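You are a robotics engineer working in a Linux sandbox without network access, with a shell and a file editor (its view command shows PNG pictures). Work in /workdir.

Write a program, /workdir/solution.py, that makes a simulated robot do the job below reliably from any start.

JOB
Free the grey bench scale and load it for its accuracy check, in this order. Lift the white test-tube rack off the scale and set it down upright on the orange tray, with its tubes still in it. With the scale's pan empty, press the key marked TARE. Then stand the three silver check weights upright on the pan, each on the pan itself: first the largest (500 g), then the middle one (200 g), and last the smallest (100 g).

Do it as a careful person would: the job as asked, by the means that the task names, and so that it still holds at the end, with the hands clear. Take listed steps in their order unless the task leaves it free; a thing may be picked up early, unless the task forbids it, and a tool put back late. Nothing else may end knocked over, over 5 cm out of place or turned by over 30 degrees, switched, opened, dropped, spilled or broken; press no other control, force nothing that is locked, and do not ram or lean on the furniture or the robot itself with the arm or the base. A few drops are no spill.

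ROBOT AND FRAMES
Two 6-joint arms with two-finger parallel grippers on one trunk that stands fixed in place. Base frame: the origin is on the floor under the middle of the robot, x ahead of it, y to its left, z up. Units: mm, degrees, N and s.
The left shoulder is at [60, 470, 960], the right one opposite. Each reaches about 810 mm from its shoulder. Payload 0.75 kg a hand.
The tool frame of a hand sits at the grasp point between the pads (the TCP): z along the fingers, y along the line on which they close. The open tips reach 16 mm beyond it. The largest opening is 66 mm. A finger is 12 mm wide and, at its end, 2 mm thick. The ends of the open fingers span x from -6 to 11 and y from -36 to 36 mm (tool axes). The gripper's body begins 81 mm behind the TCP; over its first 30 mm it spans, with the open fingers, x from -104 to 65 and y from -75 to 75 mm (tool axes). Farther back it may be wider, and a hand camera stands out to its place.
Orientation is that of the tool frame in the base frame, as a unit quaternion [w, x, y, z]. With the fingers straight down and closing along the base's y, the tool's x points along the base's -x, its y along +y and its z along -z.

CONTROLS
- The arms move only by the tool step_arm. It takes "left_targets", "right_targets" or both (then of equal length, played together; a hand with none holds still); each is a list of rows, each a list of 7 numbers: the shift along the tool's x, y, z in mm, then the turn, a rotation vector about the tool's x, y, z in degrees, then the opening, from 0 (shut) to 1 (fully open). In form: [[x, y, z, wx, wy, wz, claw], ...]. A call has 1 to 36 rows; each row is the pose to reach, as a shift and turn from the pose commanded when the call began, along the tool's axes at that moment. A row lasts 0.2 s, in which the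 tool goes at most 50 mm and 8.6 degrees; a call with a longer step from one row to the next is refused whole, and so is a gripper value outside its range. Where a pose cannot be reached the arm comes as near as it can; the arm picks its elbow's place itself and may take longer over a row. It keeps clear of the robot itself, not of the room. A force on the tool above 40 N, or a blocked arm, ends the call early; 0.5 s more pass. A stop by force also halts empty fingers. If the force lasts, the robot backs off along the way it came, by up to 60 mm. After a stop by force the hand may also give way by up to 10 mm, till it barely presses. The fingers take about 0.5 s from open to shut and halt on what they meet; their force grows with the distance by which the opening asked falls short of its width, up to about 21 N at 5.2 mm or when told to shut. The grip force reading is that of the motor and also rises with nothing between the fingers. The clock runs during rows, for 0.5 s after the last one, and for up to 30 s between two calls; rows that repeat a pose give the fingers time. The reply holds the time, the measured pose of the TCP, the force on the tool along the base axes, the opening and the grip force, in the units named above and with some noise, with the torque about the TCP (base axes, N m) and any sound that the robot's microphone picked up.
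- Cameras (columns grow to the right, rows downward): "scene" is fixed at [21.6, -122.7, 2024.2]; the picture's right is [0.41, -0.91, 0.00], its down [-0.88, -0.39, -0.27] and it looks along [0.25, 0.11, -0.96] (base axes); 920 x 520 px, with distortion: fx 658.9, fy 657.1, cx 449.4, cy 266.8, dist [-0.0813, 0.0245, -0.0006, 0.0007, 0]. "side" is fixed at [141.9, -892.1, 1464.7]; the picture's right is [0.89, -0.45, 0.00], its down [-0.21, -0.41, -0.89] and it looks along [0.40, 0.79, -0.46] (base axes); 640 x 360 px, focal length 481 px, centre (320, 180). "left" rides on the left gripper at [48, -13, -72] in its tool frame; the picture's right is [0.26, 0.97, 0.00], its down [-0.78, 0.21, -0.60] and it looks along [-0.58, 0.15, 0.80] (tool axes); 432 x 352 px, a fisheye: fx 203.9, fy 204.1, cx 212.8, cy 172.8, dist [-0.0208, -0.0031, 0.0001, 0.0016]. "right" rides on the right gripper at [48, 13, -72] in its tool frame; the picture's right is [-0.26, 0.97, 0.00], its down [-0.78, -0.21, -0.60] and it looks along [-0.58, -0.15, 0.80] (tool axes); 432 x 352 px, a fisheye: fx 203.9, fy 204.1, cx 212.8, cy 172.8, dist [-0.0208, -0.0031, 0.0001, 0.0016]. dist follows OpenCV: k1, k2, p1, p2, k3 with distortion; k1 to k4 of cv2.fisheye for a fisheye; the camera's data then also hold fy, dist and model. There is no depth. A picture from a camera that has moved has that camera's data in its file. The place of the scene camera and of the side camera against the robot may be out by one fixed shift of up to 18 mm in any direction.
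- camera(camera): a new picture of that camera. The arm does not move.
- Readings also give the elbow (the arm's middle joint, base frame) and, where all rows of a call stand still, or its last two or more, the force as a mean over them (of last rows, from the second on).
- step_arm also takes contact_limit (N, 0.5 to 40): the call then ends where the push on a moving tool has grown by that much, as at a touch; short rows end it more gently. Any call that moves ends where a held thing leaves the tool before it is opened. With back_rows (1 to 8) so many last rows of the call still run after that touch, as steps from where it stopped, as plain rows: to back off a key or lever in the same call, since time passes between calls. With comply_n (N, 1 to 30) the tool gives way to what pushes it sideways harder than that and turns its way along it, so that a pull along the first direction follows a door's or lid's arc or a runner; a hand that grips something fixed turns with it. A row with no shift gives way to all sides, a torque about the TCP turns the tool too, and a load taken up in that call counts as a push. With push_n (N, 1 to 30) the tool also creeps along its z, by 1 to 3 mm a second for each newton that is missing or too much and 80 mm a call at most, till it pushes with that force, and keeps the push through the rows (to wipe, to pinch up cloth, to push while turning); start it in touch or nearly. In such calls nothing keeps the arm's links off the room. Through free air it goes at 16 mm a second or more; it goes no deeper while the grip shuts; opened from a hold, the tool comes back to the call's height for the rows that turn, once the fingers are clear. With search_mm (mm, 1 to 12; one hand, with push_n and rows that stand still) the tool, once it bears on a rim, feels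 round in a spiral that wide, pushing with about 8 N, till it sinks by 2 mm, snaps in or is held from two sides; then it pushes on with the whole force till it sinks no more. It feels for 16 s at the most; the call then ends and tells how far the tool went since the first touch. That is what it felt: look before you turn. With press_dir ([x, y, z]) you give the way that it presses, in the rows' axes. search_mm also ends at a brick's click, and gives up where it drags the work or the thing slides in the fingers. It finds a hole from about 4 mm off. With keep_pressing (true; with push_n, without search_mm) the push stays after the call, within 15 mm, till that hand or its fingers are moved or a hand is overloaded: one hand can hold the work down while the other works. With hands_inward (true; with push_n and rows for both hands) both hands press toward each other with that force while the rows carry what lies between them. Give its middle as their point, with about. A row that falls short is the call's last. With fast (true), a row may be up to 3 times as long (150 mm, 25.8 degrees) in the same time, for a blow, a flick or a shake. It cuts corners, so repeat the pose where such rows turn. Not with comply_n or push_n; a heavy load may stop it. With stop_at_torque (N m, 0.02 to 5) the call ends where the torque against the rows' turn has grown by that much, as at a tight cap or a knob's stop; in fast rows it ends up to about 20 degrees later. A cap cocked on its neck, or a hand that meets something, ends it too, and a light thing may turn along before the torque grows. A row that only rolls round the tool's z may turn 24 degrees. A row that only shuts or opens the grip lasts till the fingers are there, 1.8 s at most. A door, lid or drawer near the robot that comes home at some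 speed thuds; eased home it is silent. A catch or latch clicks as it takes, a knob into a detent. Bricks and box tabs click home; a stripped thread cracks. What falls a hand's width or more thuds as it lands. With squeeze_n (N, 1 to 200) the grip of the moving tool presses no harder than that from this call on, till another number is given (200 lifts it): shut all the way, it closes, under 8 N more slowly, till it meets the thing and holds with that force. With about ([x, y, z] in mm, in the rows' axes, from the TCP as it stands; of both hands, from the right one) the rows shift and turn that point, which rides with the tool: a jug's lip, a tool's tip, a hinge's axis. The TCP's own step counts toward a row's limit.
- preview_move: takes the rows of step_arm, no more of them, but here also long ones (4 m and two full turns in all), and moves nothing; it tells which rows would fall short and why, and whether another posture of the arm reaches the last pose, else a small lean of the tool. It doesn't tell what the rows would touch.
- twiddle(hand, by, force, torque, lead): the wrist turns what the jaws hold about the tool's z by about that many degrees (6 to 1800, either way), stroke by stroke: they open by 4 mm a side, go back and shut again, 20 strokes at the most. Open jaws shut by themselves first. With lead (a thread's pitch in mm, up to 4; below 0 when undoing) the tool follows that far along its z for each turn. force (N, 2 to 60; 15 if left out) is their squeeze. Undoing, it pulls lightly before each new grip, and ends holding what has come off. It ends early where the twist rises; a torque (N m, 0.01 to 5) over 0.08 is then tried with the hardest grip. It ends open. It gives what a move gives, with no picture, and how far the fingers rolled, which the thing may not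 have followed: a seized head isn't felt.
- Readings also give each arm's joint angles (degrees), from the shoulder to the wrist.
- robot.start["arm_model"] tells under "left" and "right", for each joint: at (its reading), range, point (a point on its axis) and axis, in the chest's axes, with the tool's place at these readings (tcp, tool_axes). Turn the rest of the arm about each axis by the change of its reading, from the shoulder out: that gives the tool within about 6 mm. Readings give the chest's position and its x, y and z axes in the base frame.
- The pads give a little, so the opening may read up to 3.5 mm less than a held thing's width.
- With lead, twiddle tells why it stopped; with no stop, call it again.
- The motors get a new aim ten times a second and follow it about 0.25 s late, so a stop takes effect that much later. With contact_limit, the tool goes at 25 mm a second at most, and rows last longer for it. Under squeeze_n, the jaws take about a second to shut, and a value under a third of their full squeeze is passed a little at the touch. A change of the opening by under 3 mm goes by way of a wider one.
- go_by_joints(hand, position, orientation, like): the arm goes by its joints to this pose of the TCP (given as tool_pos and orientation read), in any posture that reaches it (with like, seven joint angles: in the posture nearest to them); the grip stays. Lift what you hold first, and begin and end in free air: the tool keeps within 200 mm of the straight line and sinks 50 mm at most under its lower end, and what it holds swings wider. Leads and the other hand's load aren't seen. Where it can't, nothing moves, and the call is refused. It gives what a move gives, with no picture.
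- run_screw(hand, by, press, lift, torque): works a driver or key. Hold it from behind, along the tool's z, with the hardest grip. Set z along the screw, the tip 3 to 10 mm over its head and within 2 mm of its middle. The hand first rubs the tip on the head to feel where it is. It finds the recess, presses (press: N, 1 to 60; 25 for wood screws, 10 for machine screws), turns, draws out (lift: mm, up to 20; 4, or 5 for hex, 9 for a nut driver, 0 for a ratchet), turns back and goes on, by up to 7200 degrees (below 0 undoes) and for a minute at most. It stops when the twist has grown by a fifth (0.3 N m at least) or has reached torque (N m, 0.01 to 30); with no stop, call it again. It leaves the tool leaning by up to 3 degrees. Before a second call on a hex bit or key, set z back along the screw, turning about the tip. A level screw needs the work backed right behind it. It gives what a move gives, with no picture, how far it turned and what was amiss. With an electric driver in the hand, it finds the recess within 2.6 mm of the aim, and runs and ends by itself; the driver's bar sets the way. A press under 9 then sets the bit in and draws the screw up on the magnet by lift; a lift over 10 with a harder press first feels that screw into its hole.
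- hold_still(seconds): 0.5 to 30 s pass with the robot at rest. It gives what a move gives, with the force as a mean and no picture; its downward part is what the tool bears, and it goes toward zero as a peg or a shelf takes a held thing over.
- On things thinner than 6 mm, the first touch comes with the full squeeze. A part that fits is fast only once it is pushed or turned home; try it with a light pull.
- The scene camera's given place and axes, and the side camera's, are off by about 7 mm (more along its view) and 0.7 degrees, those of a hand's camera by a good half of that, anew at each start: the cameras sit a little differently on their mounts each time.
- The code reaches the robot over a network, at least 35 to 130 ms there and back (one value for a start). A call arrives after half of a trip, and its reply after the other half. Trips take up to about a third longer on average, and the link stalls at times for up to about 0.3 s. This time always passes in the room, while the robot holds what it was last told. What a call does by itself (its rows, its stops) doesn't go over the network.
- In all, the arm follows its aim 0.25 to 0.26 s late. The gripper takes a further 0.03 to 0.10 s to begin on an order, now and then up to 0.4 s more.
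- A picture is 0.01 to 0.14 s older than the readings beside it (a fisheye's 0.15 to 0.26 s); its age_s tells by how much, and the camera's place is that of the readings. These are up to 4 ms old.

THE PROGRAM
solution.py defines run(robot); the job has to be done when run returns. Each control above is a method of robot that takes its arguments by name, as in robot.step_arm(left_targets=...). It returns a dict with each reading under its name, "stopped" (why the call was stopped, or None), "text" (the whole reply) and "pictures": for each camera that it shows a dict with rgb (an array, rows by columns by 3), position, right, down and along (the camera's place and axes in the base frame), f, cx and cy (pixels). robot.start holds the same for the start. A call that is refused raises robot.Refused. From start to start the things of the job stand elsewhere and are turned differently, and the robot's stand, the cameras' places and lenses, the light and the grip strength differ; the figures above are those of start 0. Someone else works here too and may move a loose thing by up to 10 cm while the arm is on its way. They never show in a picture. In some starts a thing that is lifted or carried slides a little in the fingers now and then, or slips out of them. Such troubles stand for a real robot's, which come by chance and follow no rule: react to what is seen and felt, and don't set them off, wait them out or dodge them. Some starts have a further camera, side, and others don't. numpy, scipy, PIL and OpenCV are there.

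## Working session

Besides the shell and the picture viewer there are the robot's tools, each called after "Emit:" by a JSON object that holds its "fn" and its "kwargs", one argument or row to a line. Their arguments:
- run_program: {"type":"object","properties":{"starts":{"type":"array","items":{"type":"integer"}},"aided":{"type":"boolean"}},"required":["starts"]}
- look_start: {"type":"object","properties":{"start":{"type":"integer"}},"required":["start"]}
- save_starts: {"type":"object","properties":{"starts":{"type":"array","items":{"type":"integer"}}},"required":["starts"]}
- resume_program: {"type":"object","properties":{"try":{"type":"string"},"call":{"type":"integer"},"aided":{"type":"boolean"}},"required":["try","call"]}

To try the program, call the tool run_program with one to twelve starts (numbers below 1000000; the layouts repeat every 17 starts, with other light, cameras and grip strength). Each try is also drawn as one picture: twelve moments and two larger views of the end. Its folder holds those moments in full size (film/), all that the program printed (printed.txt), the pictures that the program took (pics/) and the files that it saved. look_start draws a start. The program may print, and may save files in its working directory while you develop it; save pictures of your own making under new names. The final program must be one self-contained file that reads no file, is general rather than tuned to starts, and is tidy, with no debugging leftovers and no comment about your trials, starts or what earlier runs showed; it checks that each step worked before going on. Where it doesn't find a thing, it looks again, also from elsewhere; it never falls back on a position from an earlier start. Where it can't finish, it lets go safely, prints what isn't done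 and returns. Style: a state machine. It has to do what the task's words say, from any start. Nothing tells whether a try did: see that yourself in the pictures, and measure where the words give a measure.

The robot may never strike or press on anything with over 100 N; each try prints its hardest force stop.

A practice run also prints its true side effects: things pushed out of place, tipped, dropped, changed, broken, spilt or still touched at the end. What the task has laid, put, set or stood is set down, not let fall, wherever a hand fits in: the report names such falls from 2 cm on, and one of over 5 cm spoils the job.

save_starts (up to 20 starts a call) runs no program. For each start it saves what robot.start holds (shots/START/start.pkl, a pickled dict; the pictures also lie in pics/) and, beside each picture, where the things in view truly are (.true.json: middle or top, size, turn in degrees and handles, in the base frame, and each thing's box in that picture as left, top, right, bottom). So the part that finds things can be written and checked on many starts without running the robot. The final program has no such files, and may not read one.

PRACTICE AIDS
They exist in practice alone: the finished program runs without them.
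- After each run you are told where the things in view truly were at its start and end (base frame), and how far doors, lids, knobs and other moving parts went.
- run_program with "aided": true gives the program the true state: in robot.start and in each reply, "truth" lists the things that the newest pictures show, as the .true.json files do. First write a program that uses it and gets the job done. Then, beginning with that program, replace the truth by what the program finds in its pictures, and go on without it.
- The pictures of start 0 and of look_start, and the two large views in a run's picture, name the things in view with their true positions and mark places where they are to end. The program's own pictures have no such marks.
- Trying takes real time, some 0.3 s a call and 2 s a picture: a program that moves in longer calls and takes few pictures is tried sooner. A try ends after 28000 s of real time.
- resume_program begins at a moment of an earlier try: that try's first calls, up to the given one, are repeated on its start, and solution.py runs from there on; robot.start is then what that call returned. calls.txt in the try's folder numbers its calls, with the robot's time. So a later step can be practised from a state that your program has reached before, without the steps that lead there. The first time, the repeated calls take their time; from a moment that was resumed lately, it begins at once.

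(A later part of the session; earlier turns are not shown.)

```bash
cd /workdir; sed -n 975,1385p dev/main.py
```

```text
            for k, signs in enumerate([(1, 1), (-1, 1), (-1, -1), (1, -1)]) for angle in (0, 30, 60, 90)]
    return apply(tray, polygon(arcs, 10))


def orangeness(view):
    white = np.median(view.rgb[view.rgb[..., 2] >= np.percentile(view.rgb[..., 2], 85)], 0) + 1
    red, green, blue = np.moveaxis(view.rgb * (white.mean() / white), -1, 0)
    return np.clip((red - blue) / (red + 25), 0, 0.65) * (green > blue - 10)


def track_tray(view, guess, offsets, sigma, needed=2):
    """How much of the tray's outline is found near a guess, tried at some offsets each way, and its pose or None.

    So many of its two directions have to show, and all in view to agree."""
    edges = Edges(view, orangeness(view), 0.015)
    fits = [edges.refine(tray_outline, guess @ shift(x, y, 0), sigma, [14, 7, 3]) for x in offsets for y in offsets]
    score, tray = max(((np.multiply(*edges.match(tray_outline(fit))), fit) for fit in fits), key=lambda f: f[0])
    runs = np.abs(unit(np.diff(tray_outline(np.eye(4)), axis=1)[:, 0]))
    agreement, share = np.transpose([edges.match(tray_outline(tray)[runs[:, axis] > 0.5]) for axis in (0, 1)])
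    return (score, tray) if (agreement > 0.25).sum() >= max(needed, (share > 0.04).sum()) else (0, None)


def tray_stamp(x, y):
    outside = np.maximum(x - TRAY_HALF[0], y - TRAY_HALF[1])
    return np.select([outside < -24, outside < 0, outside < 20], [0.2, 1, -1])


def locate_tray(view, sigma, known):
    """The pose of the tray on the bench, or None. Near a known pose it is found unless another fits clearly better."""
    plane = shift(500, 0, TRAY_RIM)
    flat, seen, places = flattened(view, orangeness(view), plane, WHOLE_BENCH, 4)
    fit, place = best_stamp(np.clip(flat / 0.15 - 1, -0.5, 1) * seen, places, tray_stamp, np.arange(-90, 90, 3))
    score, tray = track_tray(view, plane @ place, (0, -40, 40) if view.fisheye else [0], sigma) if fit > 0.2 else (0, None)
    if known is None:
        return tray
    near_score, near = track_tray(view, known, (0, -22, 22), sigma)
    if near_score >= 0.85 * score:
        return near
    return tray if tray[:3, 0] @ known[:3, 0] > 0 else tray @ turn(0, 0, 180)


# ---------------------------------------------------------------- finding the scale
# It is known by the panel with its keys. Its frame lies in the middle of the pan's top.

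PANEL = np.concatenate([rectangle(-16, 64.3, -49.8, 195, -2.5, 12),  # the label
                        rectangle(-9, 9, -20, 20, 0, 7)[:, ::-1],  # TARE
                        rectangle(-9, 9, 123, 164, 0, 8)[:, ::-1],  # ON/OFF
                        rectangle(22.5, 65, 7.5, 136.5, -1, 12)[:, ::-1],  # the display
                        rectangle(65.5, 76.7, 10, 134.5, -1.5, 12)])  # the lamps


def panel_outline(key):
    return apply(key, PANEL)


def panel_guesses(view, plane, half, depth):
    """Sets of poses of the TARE key: one for each spot that has its teal, or the green of the middle lamp."""
    red, green, blue = np.moveaxis(view.rgb, -1, 0)
    for hue, mark in ((np.minimum(green, blue) - red, np.zeros(3)), (green - np.maximum(red, blue), np.array([71, 72, -1.5]))):
        marks = moved(plane, KEY[:3, :3] @ mark)
        flat, seen, places = flattened(view, hue / (green + 15), marks, half, 2)
        tint = ndimage.gaussian_filter(flat * seen, 4)
        peaks = np.flatnonzero((tint == ndimage.maximum_filter(tint, 15)) & (tint > 0.03))
        turned = np.array([turn(0, 0, yaw) @ pose(KEY[:3, :3]) @ shift(*-mark) for yaw in np.arange(-30, 31, 2)])
        for spot in apply(marks, places.reshape(-1, 3)[peaks[np.argsort(-tint.flat[peaks])[:20]]]):
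            nearer = np.arange(-2 * depth, 2 * depth + 1, 5)[:, None] * unit(spot - view.pose[:3, 3])
            shifts = lattice([-4, 0, 4], np.arange(-9, 10, 3), [0]).reshape(-1, 1, 3) + nearer
            yield moved(turned[:, None], spot + shifts.reshape(-1, 3)).reshape(-1, 4, 4)


def locate_scale(view, plane, half, sigma):
    """The pose of the scale whose TARE key lies near a plane, or None."""
    edges, rough, found = Edges(view, np.sqrt(view.grey), 0.1), [], [(0.3, None)]
    for keys in panel_guesses(view, plane, half, sigma[2]):
        scores = np.multiply(*edges.match(carried(keys, PANEL[::2])))
        rough.append((scores.max(), keys[scores.argmax()]))
    for _, key in sorted(rough, key=lambda f: -f[0])[:4]:
        key = edges.refine(panel_outline, key, sigma, [6, 4, 2.5, 2])
        agreement, share = edges.match(panel_outline(key))
        found.append((agreement * np.sqrt(share), key @ inverse(KEY)))
    return max(found, key=lambda f: f[0])[1]


def locate_front(view, pan):
    """The x of the bench's front edge, the last long line before the pan at which the picture brightens; or None."""
    line, places = rectangle(0, 1, -600, 600, 0, 15)[-80:], pan[0, 3] + np.arange(-340, -120)
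    frames = np.array([[level(x, pan[1, 3], BENCH, yaw) for yaw in np.linspace(-1.5, 1.5, 13)] for x in places])
    agreement = Edges(view, np.sqrt(view.grey), 0.4).match(carried(frames, line))[0].max(1)
    return max(places[(agreement == ndimage.maximum_filter1d(agreement, 15)) & (agreement > 0.23)], default=None)


# ---------------------------------------------------------------- finding the weights
# The frame of a weight lies in the middle of its foot, with z along its axis.

SHOULDER, KNOB = 0.755, 0.935  # as shares of its height


def weight_outline(size, frames, eye):
    """The lines that a weight shows from an eye, for an array of its poses; hidden pieces have no length."""
    diameter, height = WEIGHTS[size]
    foot, axis = frames[..., None, :3, 3], frames[..., None, :3, 2]
    above = ((eye - foot) * axis).sum(-1, keepdims=True)
    aside = eye - foot - above * axis
    out, away = unit(aside), np.linalg.norm(aside, axis=-1, keepdims=True) + 1e-6
    across = np.cross(axis, out)

    def line(radius, z, angles):
        points = foot + height * z * axis + diameter * radius * (np.cos(angles) * out + np.sin(angles) * across)
        return np.stack([points[..., :-1, :], points[..., 1:, :]], -2)

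    def past_disc(pieces, radius, z):
        middles, centre = pieces.mean(-2), foot + height * z * axis
        share = ((centre - middles) * axis).sum(-1, keepdims=True) / (((eye - middles) * axis).sum(-1, keepdims=True) + 1e-6)
        hidden = (share[..., 0] > 0) & (np.linalg.norm(middles + share * (eye - middles) - centre, axis=-1) < radius * diameter)
        pieces[hidden] = middles[hidden][:, None]
        return pieces

    limb, span = np.arccos(np.minimum(diameter / 2 / away, 1)), np.linspace(-1, 1, 17)[:, None]
    sides = [line(0.5, np.linspace(0.02, 0.7, 7)[:, None], side * limb) for side in (-1, 1)]
    sole = line(0.5, 0, span * np.where(above < 0, np.pi, limb))
    shoulder = line(0.485, SHOULDER, span * np.where(above > SHOULDER * height, np.pi, limb))
    slope = np.arctan((0.37 * diameter - away * np.cos(span * np.pi)) / (above - KNOB * height + 1e-6))  # of its rounded rim
    knob = line(0.287 + 0.085 * np.cos(slope), KNOB + 0.045 * np.sin(slope), span * np.pi)
    return np.concatenate([*sides, sole, past_disc(shoulder, 0.4, KNOB), past_disc(knob, 0.52, SHOULDER)], -3)


def rate_weight(edges, size, frames):
    """How well each of many poses of a weight is borne out by the edges."""
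    scores = []
    for chunk in np.array_split(frames, len(frames) // 500 + 1):
        agreement, share = edges.match(weight_outline(size, chunk, edges.view.pose[:3, 3]))
        scores.append(agreement * np.sqrt(share))
    return np.concatenate(scores)


def weight_candidates(edges, size, frames, spread, count):
    """The scores and refined poses of the best few of many poses of a weight, each at another place.

    The spread tells how unsure they are along the bench, in height and in tilt."""
    along, up, tilt = spread
    diameter, height = WEIGHTS[size]

    def outline(frame):
        return weight_outline(size, frame, edges.view.pose[:3, 3])

    def explained(frame):
        """The length of edge that a pose accounts for, which tells at which end the knob is."""
        return (edges.match(outline(frame))[0] - 0.15) * edges.project(outline(frame))[2].sum()

    busy = cv2.blur(np.linalg.norm(edges.field, axis=-1), (9, 9))
    frames = frames[edges.view.sample(busy, edges.view.pixels(carried(frames, np.array([0, 0, 0.8 * height])))) > 0.12]
    middles, scores, found = carried(frames, np.array([0, 0, height / 2])), rate_weight(edges, size, frames), []
    while len(found) < count and scores.max(initial=0) > 0:
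        best = scores.argmax()
        near = np.linalg.norm(middles - middles[best], axis=1) < diameter
        reversed_scores = scores * near * (frames[:, :3, 2] @ frames[best, :3, 2] < -0.9)
        starts = frames[[best, reversed_scores.argmax()] if reversed_scores.max() > 0 else [best]]
        sigma = [along, along, up, tilt, tilt, 0.01] if stands(starts[0]) else [up, along, along, 5, tilt, 0.01]
        frame = max((edges.refine(outline, start, sigma, [3, 2]) for start in starts), key=explained)
        found.append((rate_weight(edges, size, frame[None])[0], frame))
        scores[near] = 0
    return found


def weight_edges(view):
    return Edges(view, np.sqrt(view.grey), 0.05, signed=False)


def locate_weight(view, size, guess, reach, least):
    """The pose of a weight in a hand's picture, or None if no weight or one of another size is there."""
    edges, steps = weight_edges(view), np.arange(-reach, reach + 0.1, 1.5)
    guesses = guess[None] if stands(guess) else turned_about(size, guess, np.add.outer([0, 180], range(-14, 15, 7)).flat)
    frames = moved(guesses[:, None], lattice(steps, steps, [-4, 0, 4]).reshape(-1, 3)).reshape(-1, 4, 4)
    score, found = max(weight_candidates(edges, size, frames, (3, 2, 1.5), 2) + [(least, None)], key=lambda f: f[0])
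    if found is None:
        return None
    frames = frames[np.linalg.norm((frames - found)[:, :2, 3], axis=1) < 20]
    rivals = [rate_weight(edges, other, frames).max(initial=0) for other in WEIGHTS if other != size]
    return found if score > max(rivals) else None


def sight_weights(view, frames, misses):
    """The weights seen from afar, by size; frames holds each one's possible poses, and misses the places tried in vain."""
    edges, options = weight_edges(view), []
    for size in frames:
        options.append([(0.34 if view.fisheye else 0.25, size, None)])
        for score, place in weight_candidates(edges, size, frames[size], (2, 0.1, 0.1), 6):
            tried = sum(name == size and gap(place, other)[0] < 15 for name, other in misses)
            options[-1].append((score - 0.08 * tried, size, place))

    def apart(a, b):
        first, second = (unit(apply(place, [0, 0, 0.6 * WEIGHTS[size][1]]) - view.pose[:3, 3]) for _, size, place in (a, b))
        return np.linalg.norm(first - second) * gap(view.pose, a[2])[0] > 0.45 * (WEIGHTS[a[1]][0] + WEIGHTS[b[1]][0])

    for choice in sorted(itertools.product(*options), key=lambda choice: -sum(option[0] for option in choice)):
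        seen = [option for option in choice if option[2] is not None]
        if all(apart(a, b) for a, b in itertools.combinations(seen, 2)):
            return {size: place for _, size, place in seen}


# ---------------------------------------------------------------- choosing grips

PINCH_OPENING = 54.0
PINCH_DEPTH = 13.0
PASSING_HEIGHT = PAN_TOP + RACK_HEIGHT + 22  # of the rack's deck
STANDOFF = 75.0
PLAY = 20.0  # how much wider than a weight the fingers open
DETOUR_COST = 6.0  # of setting a weight down on its way


def pinch(end, facing, lean):
    """The tool in the rack's frame, its tips level with the deck: one outside an end plate, one over the third cell."""
    column = -RACK_PITCH[0] / 2 * np.cos(np.radians(facing))
    return stance([column, end * 99.5, 0], facing, lean) @ shift(*-TIP)


def rate_pinch(hand, grip, room, rack, rise):
    """The cost of a grip on the rack, of coming to it and of raising it."""
    tool = rack @ pinch(*grip)
    way = np.array([tool, shift(0, 0, rise) @ tool, tool @ shift(0, 0, -60)])
    return rate(hand, way[None], hand_points(PINCH_OPENING), room.solids(("rack", "switch box")))[0]


def plan_rack(hands, room, holding=None):
    """The legs of the rack's way to the tray, each a hand, its grip and the pose in which it gives the rack up.

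    A grip is an end, a facing and a lean; holding is the hand and grip that have the rack already."""
    picks, drops = {}, {}
    for who in itertools.product(hands, itertools.product((-1, 1), (0, 180), (0, 7, 14, 21))):
        leaning = (who[1][2] / 11) ** 3
        if holding:
            picks[who] = 0 if who == holding else np.inf
        else:
            picks[who] = leaning + rate_pinch(*who, room, room.rack, 15)
        drops[who] = min(((leaning + rate_pinch(*who, room, bed, 60), bed) for bed in room.beds()), key=lambda drop: drop[0])
    plans = [(picks[who] + drops[who][0], [(*who, drops[who][1])]) for who in picks]
    meetings = [level(*spot) for spot in itertools.product(range(340, 461, 30), range(-80, 41, 30), [PASSING_HEIGHT], (0, 180))]
    for meeting in meetings + [room.rack] * bool(holding):
        extra = 2 * room.hazard(meeting[:3, 3] - [0, 0, RACK_HEIGHT]) + (4 if meeting is room.rack else 10)
        there = {who: rate_pinch(*who, room, meeting, 0) for who in picks if min(picks[who], drops[who][0]) < 1000}
        if meeting is room.rack:
            there[holding] = 0
        for giver, taker in itertools.product(there, there):
            if giver[0] is not taker[0] and giver[1][0] != taker[1][0]:
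                cost = extra + picks[giver] + there[giver] + there[taker] + drops[taker][0]
                plans.append((cost, [(*giver, meeting), (*taker, drops[taker][1])]))
    cost, legs = min(plans, key=lambda plan: plan[0])
    if cost > 1000:
        raise Trouble("the rack or the tray is out of reach")
    return legs


def weight_grips(size, headings, leans, by_knob=False):
    """Tools in the frame of a weight, with their tips a little past the middle of its body, or of its knob."""
    height = WEIGHTS[size][1]
    return stance([0, 0, KNOB * height if by_knob else 0.2 * height + 13], headings, leans) @ shift(*-PADS)


def girth(size, grip):
    """A weight's diameter where a tool, given in its frame, holds it."""
    diameter, height = WEIGHTS[size]
    return diameter * (0.74 if apply(grip, PADS)[2] > 0.8 * height else 1)


def side_grips(size, leans):
    """Grips on a lying weight at leans from its axis, each with the camera on either side."""
    rolls = np.array([0, -14, 14])
    return [weight_grips(size, rolls + heading, sign * lean) for lean in leans for heading, sign in ((0, 1), (180, -1))]


def standing_off(tools):
    """Poses a way back along the fingers, and above the weights."""
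    back = tools @ shift(0, 0, -STANDOFF)
    back[..., 2, 3] = np.maximum(back[..., 2, 3], BENCH + 110)
    return back


def approach(tools):
    """Rows of poses on the way between grips and their standoffs."""
    return np.stack([tools, shift(0, 0, 15) @ tools, tools @ shift(0, 0, -35), standing_off(tools)], -3)


def rate_grips(hand, room, size, tools, without=(), margin=25):
    """The costs of grips on a weight; the finger ends may come down to what it rests on."""
    points = np.r_[hand_points(WEIGHTS[size][0] + PLAY), block_points((-8, -8, 0), (16, 8, 10))]
    return rate(hand, approach(shift(0, 0, 2.5) @ tools), points, room.solids((size, *without)), margin, size)


def pan_places(room, size, reserved):
    """Poses in which a weight may stand on the pan, and their costs: off its middle, or near reserved points."""
    diameter, height = WEIGHTS[size]
    spots = lattice([-60, -20, 20], np.linspace(-90, 90, 5), [0], np.arange(0, 360, 22.5)).reshape(-1, 4)
    places = room.pan @ np.array([level(*spot) for spot in spots])
    low = reserved[reserved[:, 2] < PAN_TOP + height + 20]
    apart = np.linalg.norm(places[:, None, :2, 3] - low[:, :2], axis=-1).min(1, initial=500) - diameter / 2
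    costs = (spots[:, :2] ** 2).sum(1) / 110 ** 2 + 200 * np.maximum(1 - apart / 40, 0) ** 4
    return places, costs - costs.min()


def handier_places(hands, room, size, on_pan):
    """Other poses for a weight, well inside the bench or the pan, and the costs of getting it from there to its places."""
    weight, grip, spots = room.weights[size], weight_grips(size, 0, 48), room.bench_points(60, 45)
    if not stands(weight):
        spots = np.r_[spots, apply(room.pan, lattice([-45, 0, 45], [-70, 0, 70], [0]).reshape(-1, 3))]
    away = np.linalg.norm((spots - weight[:3, 3]) * [1, 1, 2], axis=1)
    attitudes = np.array([turn(0, 0, yaw) if stands(weight) else lying(size, yaw) for yaw in range(0, 360, 20)])
    places = moved(attitudes, spots[away < 400, None])
    costs = np.min([rate_grips(hand, room, size, places @ grip) + plan_spot(hand, room, size, grip, on_pan)[0]
                    for hand in hands], 0)
    if stands(weight):
        costs[:] = costs.min(1, keepdims=True)
    costs = (costs + away[away < 400, None] / 30).ravel()
    best = np.argsort(costs)[:180]
    return places.reshape(-1, 4, 4)[best], costs[best]


def plan_spot(hand, room, size, grip, places, leeway=0):
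    """The best of some places for a weight that is held in a grip, judged a leeway higher: its cost and the tool pose."""
    tools = places[0] @ grip
    cost = places[1] + rate_grips(hand, room, size, shift(0, 0, leeway) @ tools, ("pan",), 35)
    return cost.min(), tools[cost.argmin()]


def plan_transfer(hands, room, size, grips, places):
    """The cost and the best way of taking a weight to one of some places: a hand, its tool poses at both ends, the places.

    The grips come in sets, and the easiest of each set is tried."""
    options = []
    for hand, alike in itertools.product(hands, grips):
        cost = rate_grips(hand, room, size, room.weights[size] @ alike)
        grip = alike[cost.argmin()]
        lean = polar(hand, room.weights[size] @ grip)[4]
        options.append((cost.min() + ((lean - 12) / 25) ** 2, hand, grip))
    best, plan = 1000, None
    for cost, hand, grip in sorted(options, key=lambda option: option[0]):
        if cost < best:
            more, spot = plan_spot(hand, room, size, grip, places)
            if cost + more < best:
                best, plan = cost + more, (hand, room.weights[size] @ grip, spot, places)
    return best, plan


def plan_weight(hands, room, size, reserved, direct=False):
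    """The transfer that stands a weight on the pan or, if that is too hard, gives it a handier pose; or None."""
    places, upright = pan_places(room, size, reserved), stands(room.weights[size])
    if upright:
        grips = others = [weight_grips(size, np.arange(0, 360, 7.5), lean) for lean in (-24, -12, 0, 12, 24, 36, 44, 52)]
    else:
        grips, others = side_grips(size, (44, 48, 52)), side_grips(size, range(42, 139, 16))
    best, plan = plan_transfer(hands, room, size, grips, places)
    if best > 2 * DETOUR_COST and not direct:
        cost, detour = plan_transfer(hands, room, size, others, handier_places(hands, room, size, places))
        if cost + DETOUR_COST < best:
            plan = detour
    if plan is None and upright and not direct:
        grips = [weight_grips(size, np.arange(0, 360, 5), lean, by_knob=True) for lean in range(-32, 69, 4)]
        plan = plan_transfer(hands, room, size, grips, places)[1]
    return plan


def reserve(hands, room, sizes):
    """Points over the pan that the hands will need when they bring these later weights."""
    reserved = np.zeros((0, 3))
    for size in reversed(sizes):
        plan = size in room.weights and plan_weight(hands, room, size, reserved, direct=True)
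        if plan:
            reserved = np.r_[reserved, carried(approach(plan[2]), hand_points(WEIGHTS[size][0] + PLAY)).reshape(-1, 3)]
    return reserved


def plan_key(hands, room):
    """The hand that best presses the TARE key, and its tool in the key's frame as it touches."""
    headings, leans = lattice(np.arange(-60, 61, 15), [0, 12, 24, 35]).reshape(-1, 2).T
    tools = room.pan @ stance(KEY[:3, 3], headings, leans) @ shift(*-TIP)
    ways = np.stack([tools, standing_off(tools)], 1)
    slant = np.degrees(np.arccos(np.clip(-tools[:, :3, 2] @ (room.pan @ KEY)[:3, 2], -1, 1)))
    costs = np.array([rate(hand, ways, BODY_POINTS, room.solids()) + (slant / 20) ** 2 for hand in hands])
    if costs.min() > 1000:
        raise Trouble("the TARE key is out of reach")
    which, index = np.unravel_index(costs.argmin(), costs.shape)
    return hands[which], inverse(room.pan @ KEY) @ tools[index]


def plan_look(hands, room, place, distance, preferred=0):
    """The hand that best sees a place from about a distance, past its fingers, and its tool pose for that."""
    headings, leans = lattice(np.arange(-90, 91, 15), [-40, -25, -10, 5]).reshape(-1, 2).T
    options = []
    for hand, stretch in itertools.product(hands, (1, 1.3, 1.7, 2.1)):
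        eye = hand.mount[:3, 3]
        sight = np.linspace(eye, eye + stretch * distance * unit([0, 0, -40] - eye), 10)
        tools = stance(place, headings, leans) @ shift(*-sight[-1])
        points = np.r_[hand_points(FULL_OPENING), sight[:1 if room.front is None else 6]]
        cost = rate(hand, tools[:, None], points, room.solids(), 70)
        cost += 5 * (stretch - 1) + ((headings - preferred) / 50) ** 2 + ((leans + 30) / 20) ** 2
        options.append((cost.min(), hand, tools[cost.argmin()]))
    cost, hand, tool = min(options, key=lambda option: option[0])
    if cost > 1000:
        raise Trouble("there is no place to look from")
    return hand, tool


def vantage(hand, tool):
    """An easy stance near a tool pose: a little nearer the shoulder and leaning away from it, as far as need be."""
    values = polar(hand, tool)
    step = [-10, 0, 0, 0, 2 if abs(values[3]) < 90 else -2, 0]
    tools = from_polar(hand, values + np.outer(np.arange(10), step))
    return tools[np.argmin(strain(hand, tools) + np.arange(10) * 0.5)]


# ---------------------------------------------------------------- the job
```

```bash
cd /workdir; sed -n 1385,1680p dev/main.py
```

```text
PINCHED_WIDTH = 42.5
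EMPTY_WIDTH = 5.0
EXACT = [3, 3, 1.5, 0.6, 0.6, 0.8]  # spreads of poses that the hands learn from
ONLY_LEVEL = [500, 500, 1.5, 0.6, 0.6, 100]
MAX_TROUBLES = 12  # in any one step of the job
MAX_STATES = 300


class Job:
    """The state machine. Each state is a method that gives the next one, or raises Trouble."""

    def __init__(self, robot):
        self.link = Link(robot)
        self.hands = [Hand(self.link, name) for name in ("left", "right")]
        self.room = Room()
        self.scene_error = None  # how far the scene camera's stated height is out
        self.backdrop = None  # the scene camera's view before the last load was taken up
        self.fallen = {}  # for each thing that has left a hand unbidden, the pose in which it was last held
        self.misses = []  # weights that a hand did not find where they had seemed to be
        self.pinch = None  # the grip on the rack while it is held
        self.goal = self.places = None  # where the load is to go, and where else it might
        self.placed = set()  # the things that a hand has set down, and has not taken up since
        self.tared = False
        self.troubles = 0

    def run(self):
        state = self.survey
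        for _ in range(MAX_STATES):
            try:
                state = state()
            except (Trouble, ValueError) as trouble:
                print(f"{state.__name__}: {trouble}")
                self.troubles += 1
                state = self.recover
            if state == self.finish or self.troubles >= MAX_TROUBLES:
                break
        self.finish()

    def left_to_do(self):
        """The steps that are not done, in their order."""
        steps = {"rack": "rack" in self.placed and self.room.rack_on_tray(), "tare": self.tared}
        steps |= {size: size in self.placed and self.room.on_pan(size) for size in WEIGHTS}
        return [step for step, done in steps.items() if not done]

    def note_fallen(self, name, place):
        self.fallen[name] = place
        self.placed.discard(name)
        self.room.weights.pop(name, None)
        if name == "rack":
            self.room.rack = None

    def note_placed(self, name):
        self.placed.add(name)
        self.fallen.pop(name, None)
        self.troubles = max(self.troubles - MAX_TROUBLES // 2, 0)

    # -- moving about

    @property
    def holder(self):
        return next((hand for hand in self.hands if hand.load), None)

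    def other(self, hand):
        return self.hands[hand is self.hands[0]]

    def go(self, hand, goal, speed=200, without=()):
        """Moves a hand to a stance, round the things and the other hand."""
        solids = self.room.solids((*without, hand.load and hand.load.name))
        solids += [block_planes(self.other(hand).tool, *block) for block in (*HAND_BLOCKS, FINGER_BLOCK)]
        (hand.carry if hand.load else hand.follow)(route(hand, goal, solids, self.room.hazard), speed)

    def park(self, hand):
        """Takes an empty hand out to its own side."""
        rest = from_polar(hand, np.array([280, 85 * np.sign(hand.base[1]), 1170, 0, 15, 0]))
        if not hand.load and gap(hand.tool, rest)[0] > 60:
            self.go(hand, rest)
            hand.grip(FULL_OPENING)

    def travel(self, hand, goal, speed=200, without=()):
        self.park(self.other(hand))
        self.go(hand, goal, speed, without)

    def look_at(self, hands, place, distance, heading=0, zoom=1):
        """Brings one of some hands to see a place; gives the hand and its view."""
        hand, tool = plan_look(hands, self.room, place, distance, heading)
        hand.grip(FULL_OPENING)
        self.travel(hand, tool)
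        return hand, hand.look(zoom)

    def let_go(self, hand, distance):
        """Opens the fingers and draws them back."""
        hand.load = None
        hand.grip(hand.opening)
        hand.move(hand.tool @ shift(0, 0, -distance), 50)

    def back_off(self, hand):
        """Frees a hand whose fingers are set for work, by drawing it back along them."""
        if hand.claw < 1:
            with contextlib.suppress(Trouble):
                self.let_go(hand, 60)

    def empty_hands(self):
        """Sets down what is held, in its refuge if that can be reached, and takes the hands away."""
        for hand in self.hands:
            if hand.load:
                with contextlib.suppress(Trouble, ValueError):
                    self.go(hand, shift(0, 0, 20) @ hand.load.refuge @ inverse(hand.load.held), 80)
                with contextlib.suppress(Trouble):
                    hand.lower(hand.tool, 240)
            self.back_off(hand)
            with contextlib.suppress(Trouble, ValueError):
                self.park(hand)

    # -- looking over the bench

    def scene_view(self):
        """The scene camera's view, less what a hand with a load hides of it."""
        view = View(self.link.picture("scene"), zoom=2)
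        if self.scene_error is None:
            tray = locate_tray(view, [20, 20, 20, 0.01, 0.01, 5], self.room.tray)
            self.scene_error = None if tray is None else tray[2, 3] - TRAY_RIM
        view.pose = shift(0, 0, -(self.scene_error or 0)) @ view.pose
        if self.holder:
            self.holder.hide_in(view)
        return view

    def views(self, names):
        """Pictures of the bench: from the scene camera, then from the hands, first of where the named things were."""
        for hand in self.hands:
            self.park(hand)
        yield self.scene_view()
        yield self.scene_view()
        last_seen = {"rack": self.room.rack} | self.room.weights | self.fallen
        places = [last_seen[name][:3, 3] for name in sorted(names) if last_seen.get(name) is not None]
        x, y = (480, 0) if self.room.pan is None else self.room.pan[:2, 3]
        sweep = [(x + ahead, y + aside, BENCH + 30) for aside in (-290, 290, -480, 520) for ahead in (-90, 100)]
        for place in [*places, (x, y, PAN_TOP), *sweep]:
            try:
                view = self.look_at(self.hands, place, 260, zoom=2)[1]
            except Trouble:
                continue
            yield view

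    def see_scale(self, view):
        """Notes the scale and the bench's edge, which stay where they are; tells whether they are known."""
        room = self.room
        if room.pan is None:
            pan = locate_scale(view, shift(450, 0, PAN_TOP + KEY[2, 3]), WHOLE_BENCH, LEVEL)
            room.pan = None if pan is None else level(*pan[:2, 3], PAN_TOP, yaw_of(pan))
        if room.pan is not None and room.front is None:
            room.front = locate_front(view, room.pan)
        return room.front is not None

    def see_tray(self, view):
        """Notes the tray. One that the rack hides counts as seen while the rack stands within it."""
        room, hand = self.room, self.holder
        rack = hand.tool @ hand.load.held if hand else room.rack
        view.hide(block_points(*SCALE_BLOCK), room.pan, 0)
        if rack is not None:
            view.hide(block_points(*TUBES_BLOCK), rack, 6 if hand else 0)
        tray = locate_tray(view, LEVEL, room.tray)
        if tray is not None:
            room.tray = on_bench(tray)
        return tray is not None or not hand and room.rack_on_tray()

    def see_rack(self, view):
        """Notes the rack, on the pan or lower down. A pose known from near by is kept if this view agrees with it."""
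        room = self.room
        if room.rack is not None:
            rack = sight_rack(view, [levelled(room.rack)], (150, 150))
            if rack is not None and np.less(gap(rack, levelled(room.rack)), (28, 6)).all():
                return True
        decks = PAN_TOP + RACK_HEIGHT, TRAY_FLOOR + RACK_HEIGHT
        rack = sight_rack(view, [shift(*room.pan[:2, 3], z) for z in decks], (300, 750))
        if view.fisheye and "rack" in self.fallen:
            guess = level(*self.fallen["rack"][:2, 3], np.mean(decks), yaw_of(self.fallen["rack"]))
            rack = search_rack(view, guess, guess[:3, 3])
        if rack is not None:
            room.rack = rack
        return rack is not None

    def see_weights(self, view, sizes):
        """Notes those of some weights that a view shows, and gives their names."""
        room, found = self.room, set()

        def seek(frames, misses):
            for size, place in sight_weights(view, frames, misses).items():
                room.weights[size] = place
                view.hide(block_points(*weight_block(size)), place, 0)
                found.add(size)

        near = lattice(np.arange(-14, 15, 2), np.arange(-14, 15, 2), [0]).reshape(-1, 3)
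        seek({size: moved(room.weights[size], near) for size in sizes if size in self.placed}, [])
        view.hide(block_points(*TUBES_BLOCK), room.rack, 0)
        for size in room.weights.keys() - sizes:
            view.hide(block_points(*weight_block(size)), room.weights[size], 0)
        seek({size: self.fallen_poses(view, size) for size in sizes if size in self.fallen}, self.misses)
        view.hide(block_points(*SCALE_BLOCK), room.pan, 0)
        standing = moved(np.eye(4), room.bench_points(2.5))
        seek({size: standing for size in sizes if size not in self.placed | found}, self.misses)
        return found

    def fallen_poses(self, view, size):
        """The poses that a fallen weight may have, on the bench or the pan: near its fall, where the scene has changed."""
        feet = np.r_[self.room.bench_points(3), self.room.pan_points(3)]
        feet = feet[np.linalg.norm((feet - self.fallen[size][:3, 3])[:, :2], axis=1) < 350]
        if self.backdrop and not view.fisheye:
            change = cv2.blur(np.abs(cv2.GaussianBlur(view.grey - self.backdrop.grey, (0, 0), 1.5)), (11, 11))
            feet = feet[view.sample(change, view.pixels(feet + [0, 0, WEIGHTS[size][0] / 2])) > 8]
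        attitudes = np.array([np.eye(4)] + [lying(size, yaw) for yaw in range(0, 360, 15)])
        return moved(attitudes[:, None], feet).reshape(-1, 4, 4)

    # -- the states

    def survey(self):
        """Finds the scale, the rack and the tray."""
        missing = {"scale", "rack", "tray"}
        for view in self.views(missing):
            for name, see in (("scale", self.see_scale), ("rack", self.see_rack), ("tray", self.see_tray)):
                if name in missing and (name == "scale" or "scale" not in missing) and see(view):
                    missing.remove(name)
            if not missing:
                return self.find_weights
        raise Trouble("not found: " + ", ".join(sorted(missing)))

    def find_weights(self):
        """Looks for all the weights, till those on the pan and the one whose turn it is are found."""
        unseen = list(WEIGHTS)
        missing = WEIGHTS.keys() & {*self.placed, *self.left_to_do()[:1]}
        for view in self.views(missing):
            for size in self.see_weights(view, unseen):
                unseen.remove(size)
                missing.discard(size)
            if not missing:
                if not self.fallen and not view.fisheye:
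                    self.backdrop = view
                return self.choose
        for size in self.room.weights.keys() & unseen:
            self.note_fallen(size, self.room.weights[size])
        self.misses.clear()
        raise Trouble("weights not found: " + ", ".join(sorted(missing)))

    def choose(self):
        steps = self.left_to_do()
        if not steps:
            return self.finish
        if steps[0] in WEIGHTS:
            return self.take_weight if steps[0] in self.room.weights else self.find_weights
        return self.take_rack if steps[0] == "rack" else self.press_tare

    def sight_scale(self, hand, view):
        """The pose of the TARE key in a hand's view, from which the hand also learns its errors."""
        key = self.room.pan @ KEY
        pan = locate_scale(view, key, (100, 100), [10, 10, 10, 4, 4, 4])
        if pan is None:
            raise Trouble(f"the {hand.name} hand does not see the scale's keys")
        return hand.learn("key" if "scale" in hand.sightings else "scale", pan @ KEY, key, [2, 2, 1.5, 0.6, 1, 0.5])

    def calibrate(self, hand):
        """Has a hand look at the scale's panel, and so learn where it truly is."""
        middle = apply(self.room.pan @ KEY, [25, 72, 0])
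        self.sight_scale(*self.look_at([hand], middle, 210, (0, 40, -40)[self.troubles % 3]))

    def sight_tray(self, hand):
        """Has a hand look at the tray, which the scene camera may see only in part, and learn its errors from it."""
        room, known = self.room, self.room.tray
        _, view = self.look_at([hand], known[:3, 3], 280, (0, 40, -40)[self.troubles % 3])
        tray = locate_tray(view, [10, 10, 10, 4, 4, 4], known)
        self.park(hand)
        if tray is None:
            raise Trouble(f"the {hand.name} hand does not see the tray")
        room.tray = on_bench(tray)
        seen = self.see_tray(self.scene_view())
        if seen and np.greater(gap(room.tray, known), (5, 2)).any():
            raise Trouble("the tray is not where it seemed")
        hand.learn("tray", tray, room.tray, EXACT if seen else ONLY_LEVEL)

    def view_rack(self, hand):
        """A hand's view, less what the other hand hides of it."""
        view, other = hand.look(), self.other(hand)
        if other.load:
            other.hide_in(view)
        return view

    def pinch_rack(self, hand, grip, refuge):
        """Guides a hand by its pictures down onto one end of the rack and shuts it, unless the rack proves to be elsewhere."""
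        room, tool, known = self.room, pinch(*grip), self.room.rack
        hand.grip(PINCH_OPENING)
        self.travel(hand, vantage(hand, shift(0, 0, 30) @ known @ tool @ shift(20, 0, -60)))
        for height, lean, rise in ((62, 6, 18), (25, 3, 9)):
            view = self.view_rack(hand)
            rack = locate_rack(view, [room.rack], lean, rise)
            if rack is None:
                rack = search_rack(view, room.rack, hand.tool[:3, 3])
            if rack is None:
```

```bash
cd /workdir; sed -n 1680,1945p dev/main.py
```

```text
            if rack is None:
                raise Trouble("the rack is no longer where it was")
            if np.greater(gap(rack, room.rack), (35, 9)).any():
                room.rack = rack
                self.troubles += 1
                return False
            if "rack" not in self.fallen:
                rack = hand.learn(f"rack {height}", rack, known, EXACT if gap(rack, known)[0] < 10 else ONLY_LEVEL)
            room.rack = rack
            hand.settle(rack @ tool @ shift(0, 0, -height), 1.5, 40)
        for height in (6, -4, -PINCH_DEPTH):
            rack = track_rack(self.view_rack(hand), room.rack, hand.tool)
            if rack is None or gap(rack, room.rack)[0] > 12:
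                raise Trouble("the rack was lost from sight")
            room.rack = rack
            (hand.settle if height > -PINCH_DEPTH else hand.move)(rack @ tool @ shift(0, 0, -height), speed=35)
        hand.grip(0, 4)
        if abs(hand.width - PINCHED_WIDTH) > 4:
            raise Trouble(f"the fingers shut to {hand.width:.0f} mm, which is not the rack's end")
        self.placed.discard("rack")
        hand.load, self.pinch = Load("rack", RACK_BLOCK, inverse(hand.tool) @ room.rack, refuge), grip
        return True

    def check_rack(self, hand):
        """Sees how the rack lies in the hand now, or hangs on a tube that the fingers have caught; gives the view."""
        if hand.width < EMPTY_WIDTH:
            raise Trouble("the rack is no longer in the hand")
        view, guess = hand.look(), hand.tool @ hand.load.held
        rack = track_rack(view, guess, hand.tool) if hand.width > PINCHED_WIDTH - 8 else None
        if rack is None:
            rack = search_rack(view, shift(0, 0, -20) @ guess, hand.tool[:3, 3])
        if rack is None:
            rack = sight_rack(self.scene_view(), [shift(*guess[:2, 3], PAN_TOP + RACK_HEIGHT)], (200, 200))
        if rack is None:
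            raise Trouble("the rack is not seen in the hand")
        hand.load.held, self.room.rack = inverse(hand.tool) @ rack, rack
        return view

    def lift_rack(self, hand, height):
        """Levels the rack with its deck at a height, and does so again once it has sagged in the fingers."""
        lifted = level(*self.room.rack[:2, 3], height, yaw_of(self.room.rack))
        hand.settle(lifted @ inverse(hand.load.held), 2.5, 40)
        self.check_rack(hand)
        hand.settle(lifted @ inverse(hand.load.held), 2.5, 40)

    def take_rack(self):
        legs = plan_rack(self.hands, self.room)
        hand, grip, _ = legs[0]
        if "tray" not in legs[-1][0].sightings:
            self.sight_tray(legs[-1][0])
            return self.take_rack
        if "scale" not in hand.sightings:
            self.calibrate(hand)
            return self.take_rack
        if not self.pinch_rack(hand, grip, levelled(self.room.rack)):
            return self.take_rack
        self.lift_rack(hand, apply(self.room.rack, block_points(*RACK_BLOCK))[:, 2].max() + 20)
        return self.carry_rack

    def carry_rack(self):
        """Takes the rack to the tray, or to where the other hand can take it over."""
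        hand = self.holder
        self.check_rack(hand)
        if hand.width < PINCHED_WIDTH - 8 and self.room.bears_rack():
            self.let_go(hand, 60)
            raise Trouble("the fingers held only a tube")
        legs = plan_rack(self.hands, self.room, (hand, self.pinch))
        self.goal, target = legs[-1], legs[0][2]
        if len(legs) == 1:
            self.travel(hand, shift(0, 0, 45) @ target @ inverse(hand.load.held), 100)
            return self.set_rack
        if gap(target, self.room.rack)[0] < 10:
            return self.pass_rack
        self.travel(hand, target @ inverse(hand.load.held), 100)
        return self.carry_rack

    def pass_rack(self):
        giver = self.holder
        if not self.pinch_rack(*self.goal):
            return self.carry_rack
        self.let_go(giver, 38)
        giver.move(vantage(giver, shift(0, 0, 45) @ giver.tool))
        self.park(giver)
        self.lift_rack(self.holder, PASSING_HEIGHT)
        return self.carry_rack

    def set_rack(self):
        """Centres the rack over the tray by the hand's pictures, and lowers it till the tray bears it."""
        hand, room = self.holder, self.room
        known, bed = room.tray, inverse(room.tray) @ self.goal[2]
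        seen = self.see_tray(self.scene_view())
        if np.greater(gap(room.tray, known), (10, 4)).any():
            self.troubles += 1
            return self.carry_rack
        room.tray = known
        for height in (40, 18, 7):
            view = self.check_rack(hand)
            view.hide(block_points(*RACK_BLOCK), room.rack)
            tray = track_tray(view, room.tray, [0], [6, 6, 2, 0.5, 0.5, 0.7], 1 if seen else 2)[1]
            if tray is not None:
                room.tray = on_bench(tray)
            elif height > 20 and not seen:
                return self.find_tray
            hand.settle(shift(0, 0, height) @ room.tray @ bed @ inverse(hand.load.held), 1.5, 40)
        if not hand.lower(room.tray @ bed @ inverse(hand.load.held), 17):
            raise Trouble("the tray was not felt under the rack")
        room.rack = hand.tool @ hand.load.held
        self.note_placed("rack")
        self.let_go(hand, 38)
        hand.move(vantage(hand, shift(0, 0, 50) @ hand.tool))
        room.rack = locate_rack(hand.look(), [room.rack], 4.5, 12)
        return self.survey

    def find_tray(self):
        """Holds the rack aside, for the scene camera to see where the tray is now."""
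        hand = self.holder
        aside = polar(hand, hand.tool)
        aside[1:3] = aside[1] - 55 * np.sign(hand.base[1]), PASSING_HEIGHT + 10
        self.travel(hand, from_polar(hand, aside), 100)
        self.see_tray(self.scene_view())
        self.troubles += 1
        return self.carry_rack

    def press_tare(self):
        """Presses the key with shut fingers, till it clicks and a little farther."""
        if any(place[2, 3] > PAN_TOP - 20 for place in self.room.weights.values()):
            raise Trouble("the pan is not empty")
        hand, touch = plan_key(self.hands, self.room)
        if not hand.sightings:
            self.calibrate(hand)
        self.travel(hand, standing_off(self.room.pan @ KEY @ touch))
        key = self.sight_scale(hand, hand.look())
        hand.grip(0)
        hand.settle(key @ shift(0, 0, 25) @ touch, 2)
        self.link.sounds = ""
        hand.settle(key @ shift(0, 0, 7) @ touch)
        for _ in range(8):
            self.tared = "click" in self.link.sounds
            hand.move(shift(*(-1.5 if self.tared else -3) * key[:3, 2]) @ hand.tool, 20)
            if self.tared:
                break
        hand.move(standing_off(key @ touch))
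        if not self.tared:
            raise Trouble("the TARE key did not click")
        return self.survey

    def reserved(self, size):
        sizes = list(WEIGHTS)
        return reserve(self.hands, self.room, sizes[sizes.index(size) + 1:])

    def take_weight(self):
        """Guides a hand by its pictures round the body of the next weight, and lifts it a little."""
        room, size = self.room, self.left_to_do()[0]
        diameter, known = WEIGHTS[size][0], room.weights[size]
        plan = plan_weight(self.hands, room, size, self.reserved(size))
        if plan is None:
            self.misses.append((size, known))
            raise Trouble(f"the {size} weight is out of reach")
        hand, tool, _, self.places = plan
        if not hand.sightings:
            self.calibrate(hand)
            return self.take_weight
        grip = inverse(known) @ tool
        hand.grip(girth(size, grip) + PLAY)
        self.travel(hand, standing_off(tool))
        for reach, back in ((27, 35), (9, 0)):
            weight = locate_weight(hand.look(), size, room.weights[size], reach, 0.27)
            if weight is None:
                self.misses.append((size, known))
                raise Trouble(f"the {size} weight is not where it was seen")
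            if np.linalg.norm((weight - room.weights[size])[:2, 3]) > 14:
                room.weights[size] = at_rest(moved(weight, [0, 0, known[2, 3] - weight[2, 3]]))
                hand.move(standing_off(tool))
                self.troubles += 1
                return self.take_weight
            room.weights[size] = at_rest(hand.learn(size, weight, known, [3, 3, 2.5, 3, 3, 500]) if back else weight)
            hand.settle(room.weights[size] @ grip @ shift(0, 0, -back), 1 + back / 35)
        hand.grip(0, 4)
        if not girth(size, grip) - 4 < hand.width < diameter + 2:
            self.misses.append((size, known))
            raise Trouble(f"the fingers shut to {hand.width:.0f} mm, which is not the {size} weight")
        held = inverse(hand.tool) @ room.weights[size]
        held[1, 3] = 0
        self.placed.discard(size)
        hand.load = Load(size, weight_block(size), held, room.weights[size])
        hand.settle(shift(0, 0, 18) @ hand.tool, 5, 40)
        return self.carry_weight

    def check_weight(self, hand):
        """Tells by the fingers' width whether the weight has slid down to its knob since the last check, and notes it."""
        load = hand.load
        diameter, height = WEIGHTS[load.name]
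        if hand.width < EMPTY_WIDTH:
            raise Trouble(f"the {load.name} weight is no longer in the hand")
        slid = hand.width < diameter - 4.5 and girth(load.name, inverse(load.held)) == diameter
        if slid:
            load.held = inverse(hand.tool) @ shift(*apply(hand.tool, PADS) - [0, 0, 0.9 * height + 2])
            if not stands(self.places[0][0]):
                self.places = pan_places(self.room, load.name, self.reserved(load.name))
        return slid

    def carry_weight(self):
        hand = self.holder
        size = hand.load.name
        self.check_weight(hand)
        cost, self.goal = plan_spot(hand, self.room, size, inverse(hand.load.held), self.places, 5)
        if cost > 1000:
            raise Trouble(f"there is no room to set the {size} weight down")
        self.travel(hand, shift(0, 0, 36) @ self.goal, 100)
        return self.carry_weight if self.check_weight(hand) else self.set_weight

    def set_weight(self):
        """Lowers the weight till it is borne, which is early if it has slid in the fingers."""
        hand, room = self.holder, self.room
        size = hand.load.name
        hand.settle(shift(0, 0, 32) @ self.goal, 4)
        borne = hand.lower(self.goal, 17)
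        if self.check_weight(hand):
            return self.carry_weight
        if not borne:
            raise Trouble(f"nothing was felt under the {size} weight")
        room.weights[size] = at_rest(self.goal @ hand.load.held)
        if room.on_pan(size):
            self.note_placed(size)
        self.let_go(hand, 35)
        hand.move(standing_off(self.goal))
        return self.survey

    def recover(self):
        """After a trouble: frees the empty hands, and goes on with what is still held."""
        for hand in self.hands:
            if hand.load and hand.width < EMPTY_WIDTH:
                self.note_fallen(hand.load.name, hand.tool @ hand.load.held)
                hand.load = None
            if not hand.load:
                self.back_off(hand)
        if self.holder is None:
            return self.survey
        load = self.holder.load
        load.troubles += 1
        if load.troubles > 3:
            return self.start_over
        self.park(self.other(self.holder))
        return self.carry_rack if load.name == "rack" else self.carry_weight

    def start_over(self):
        """Puts down what is held, to take it anew."""
        self.empty_hands()
        return self.survey

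    def finish(self):
        """Leaves the hands empty and out of the way, and tells how the job stands."""
        self.empty_hands()
        words = {"rack": "standing the rack on the tray", "tare": "pressing TARE",
                 **{size: f"standing the {size} weight on the pan" for size in WEIGHTS}}
        steps = self.left_to_do()
        print("Not done: " + ", ".join(words[step] for step in steps) if steps else "The scale is tared and loaded.")


def run(robot):
    Job(robot).run()
```

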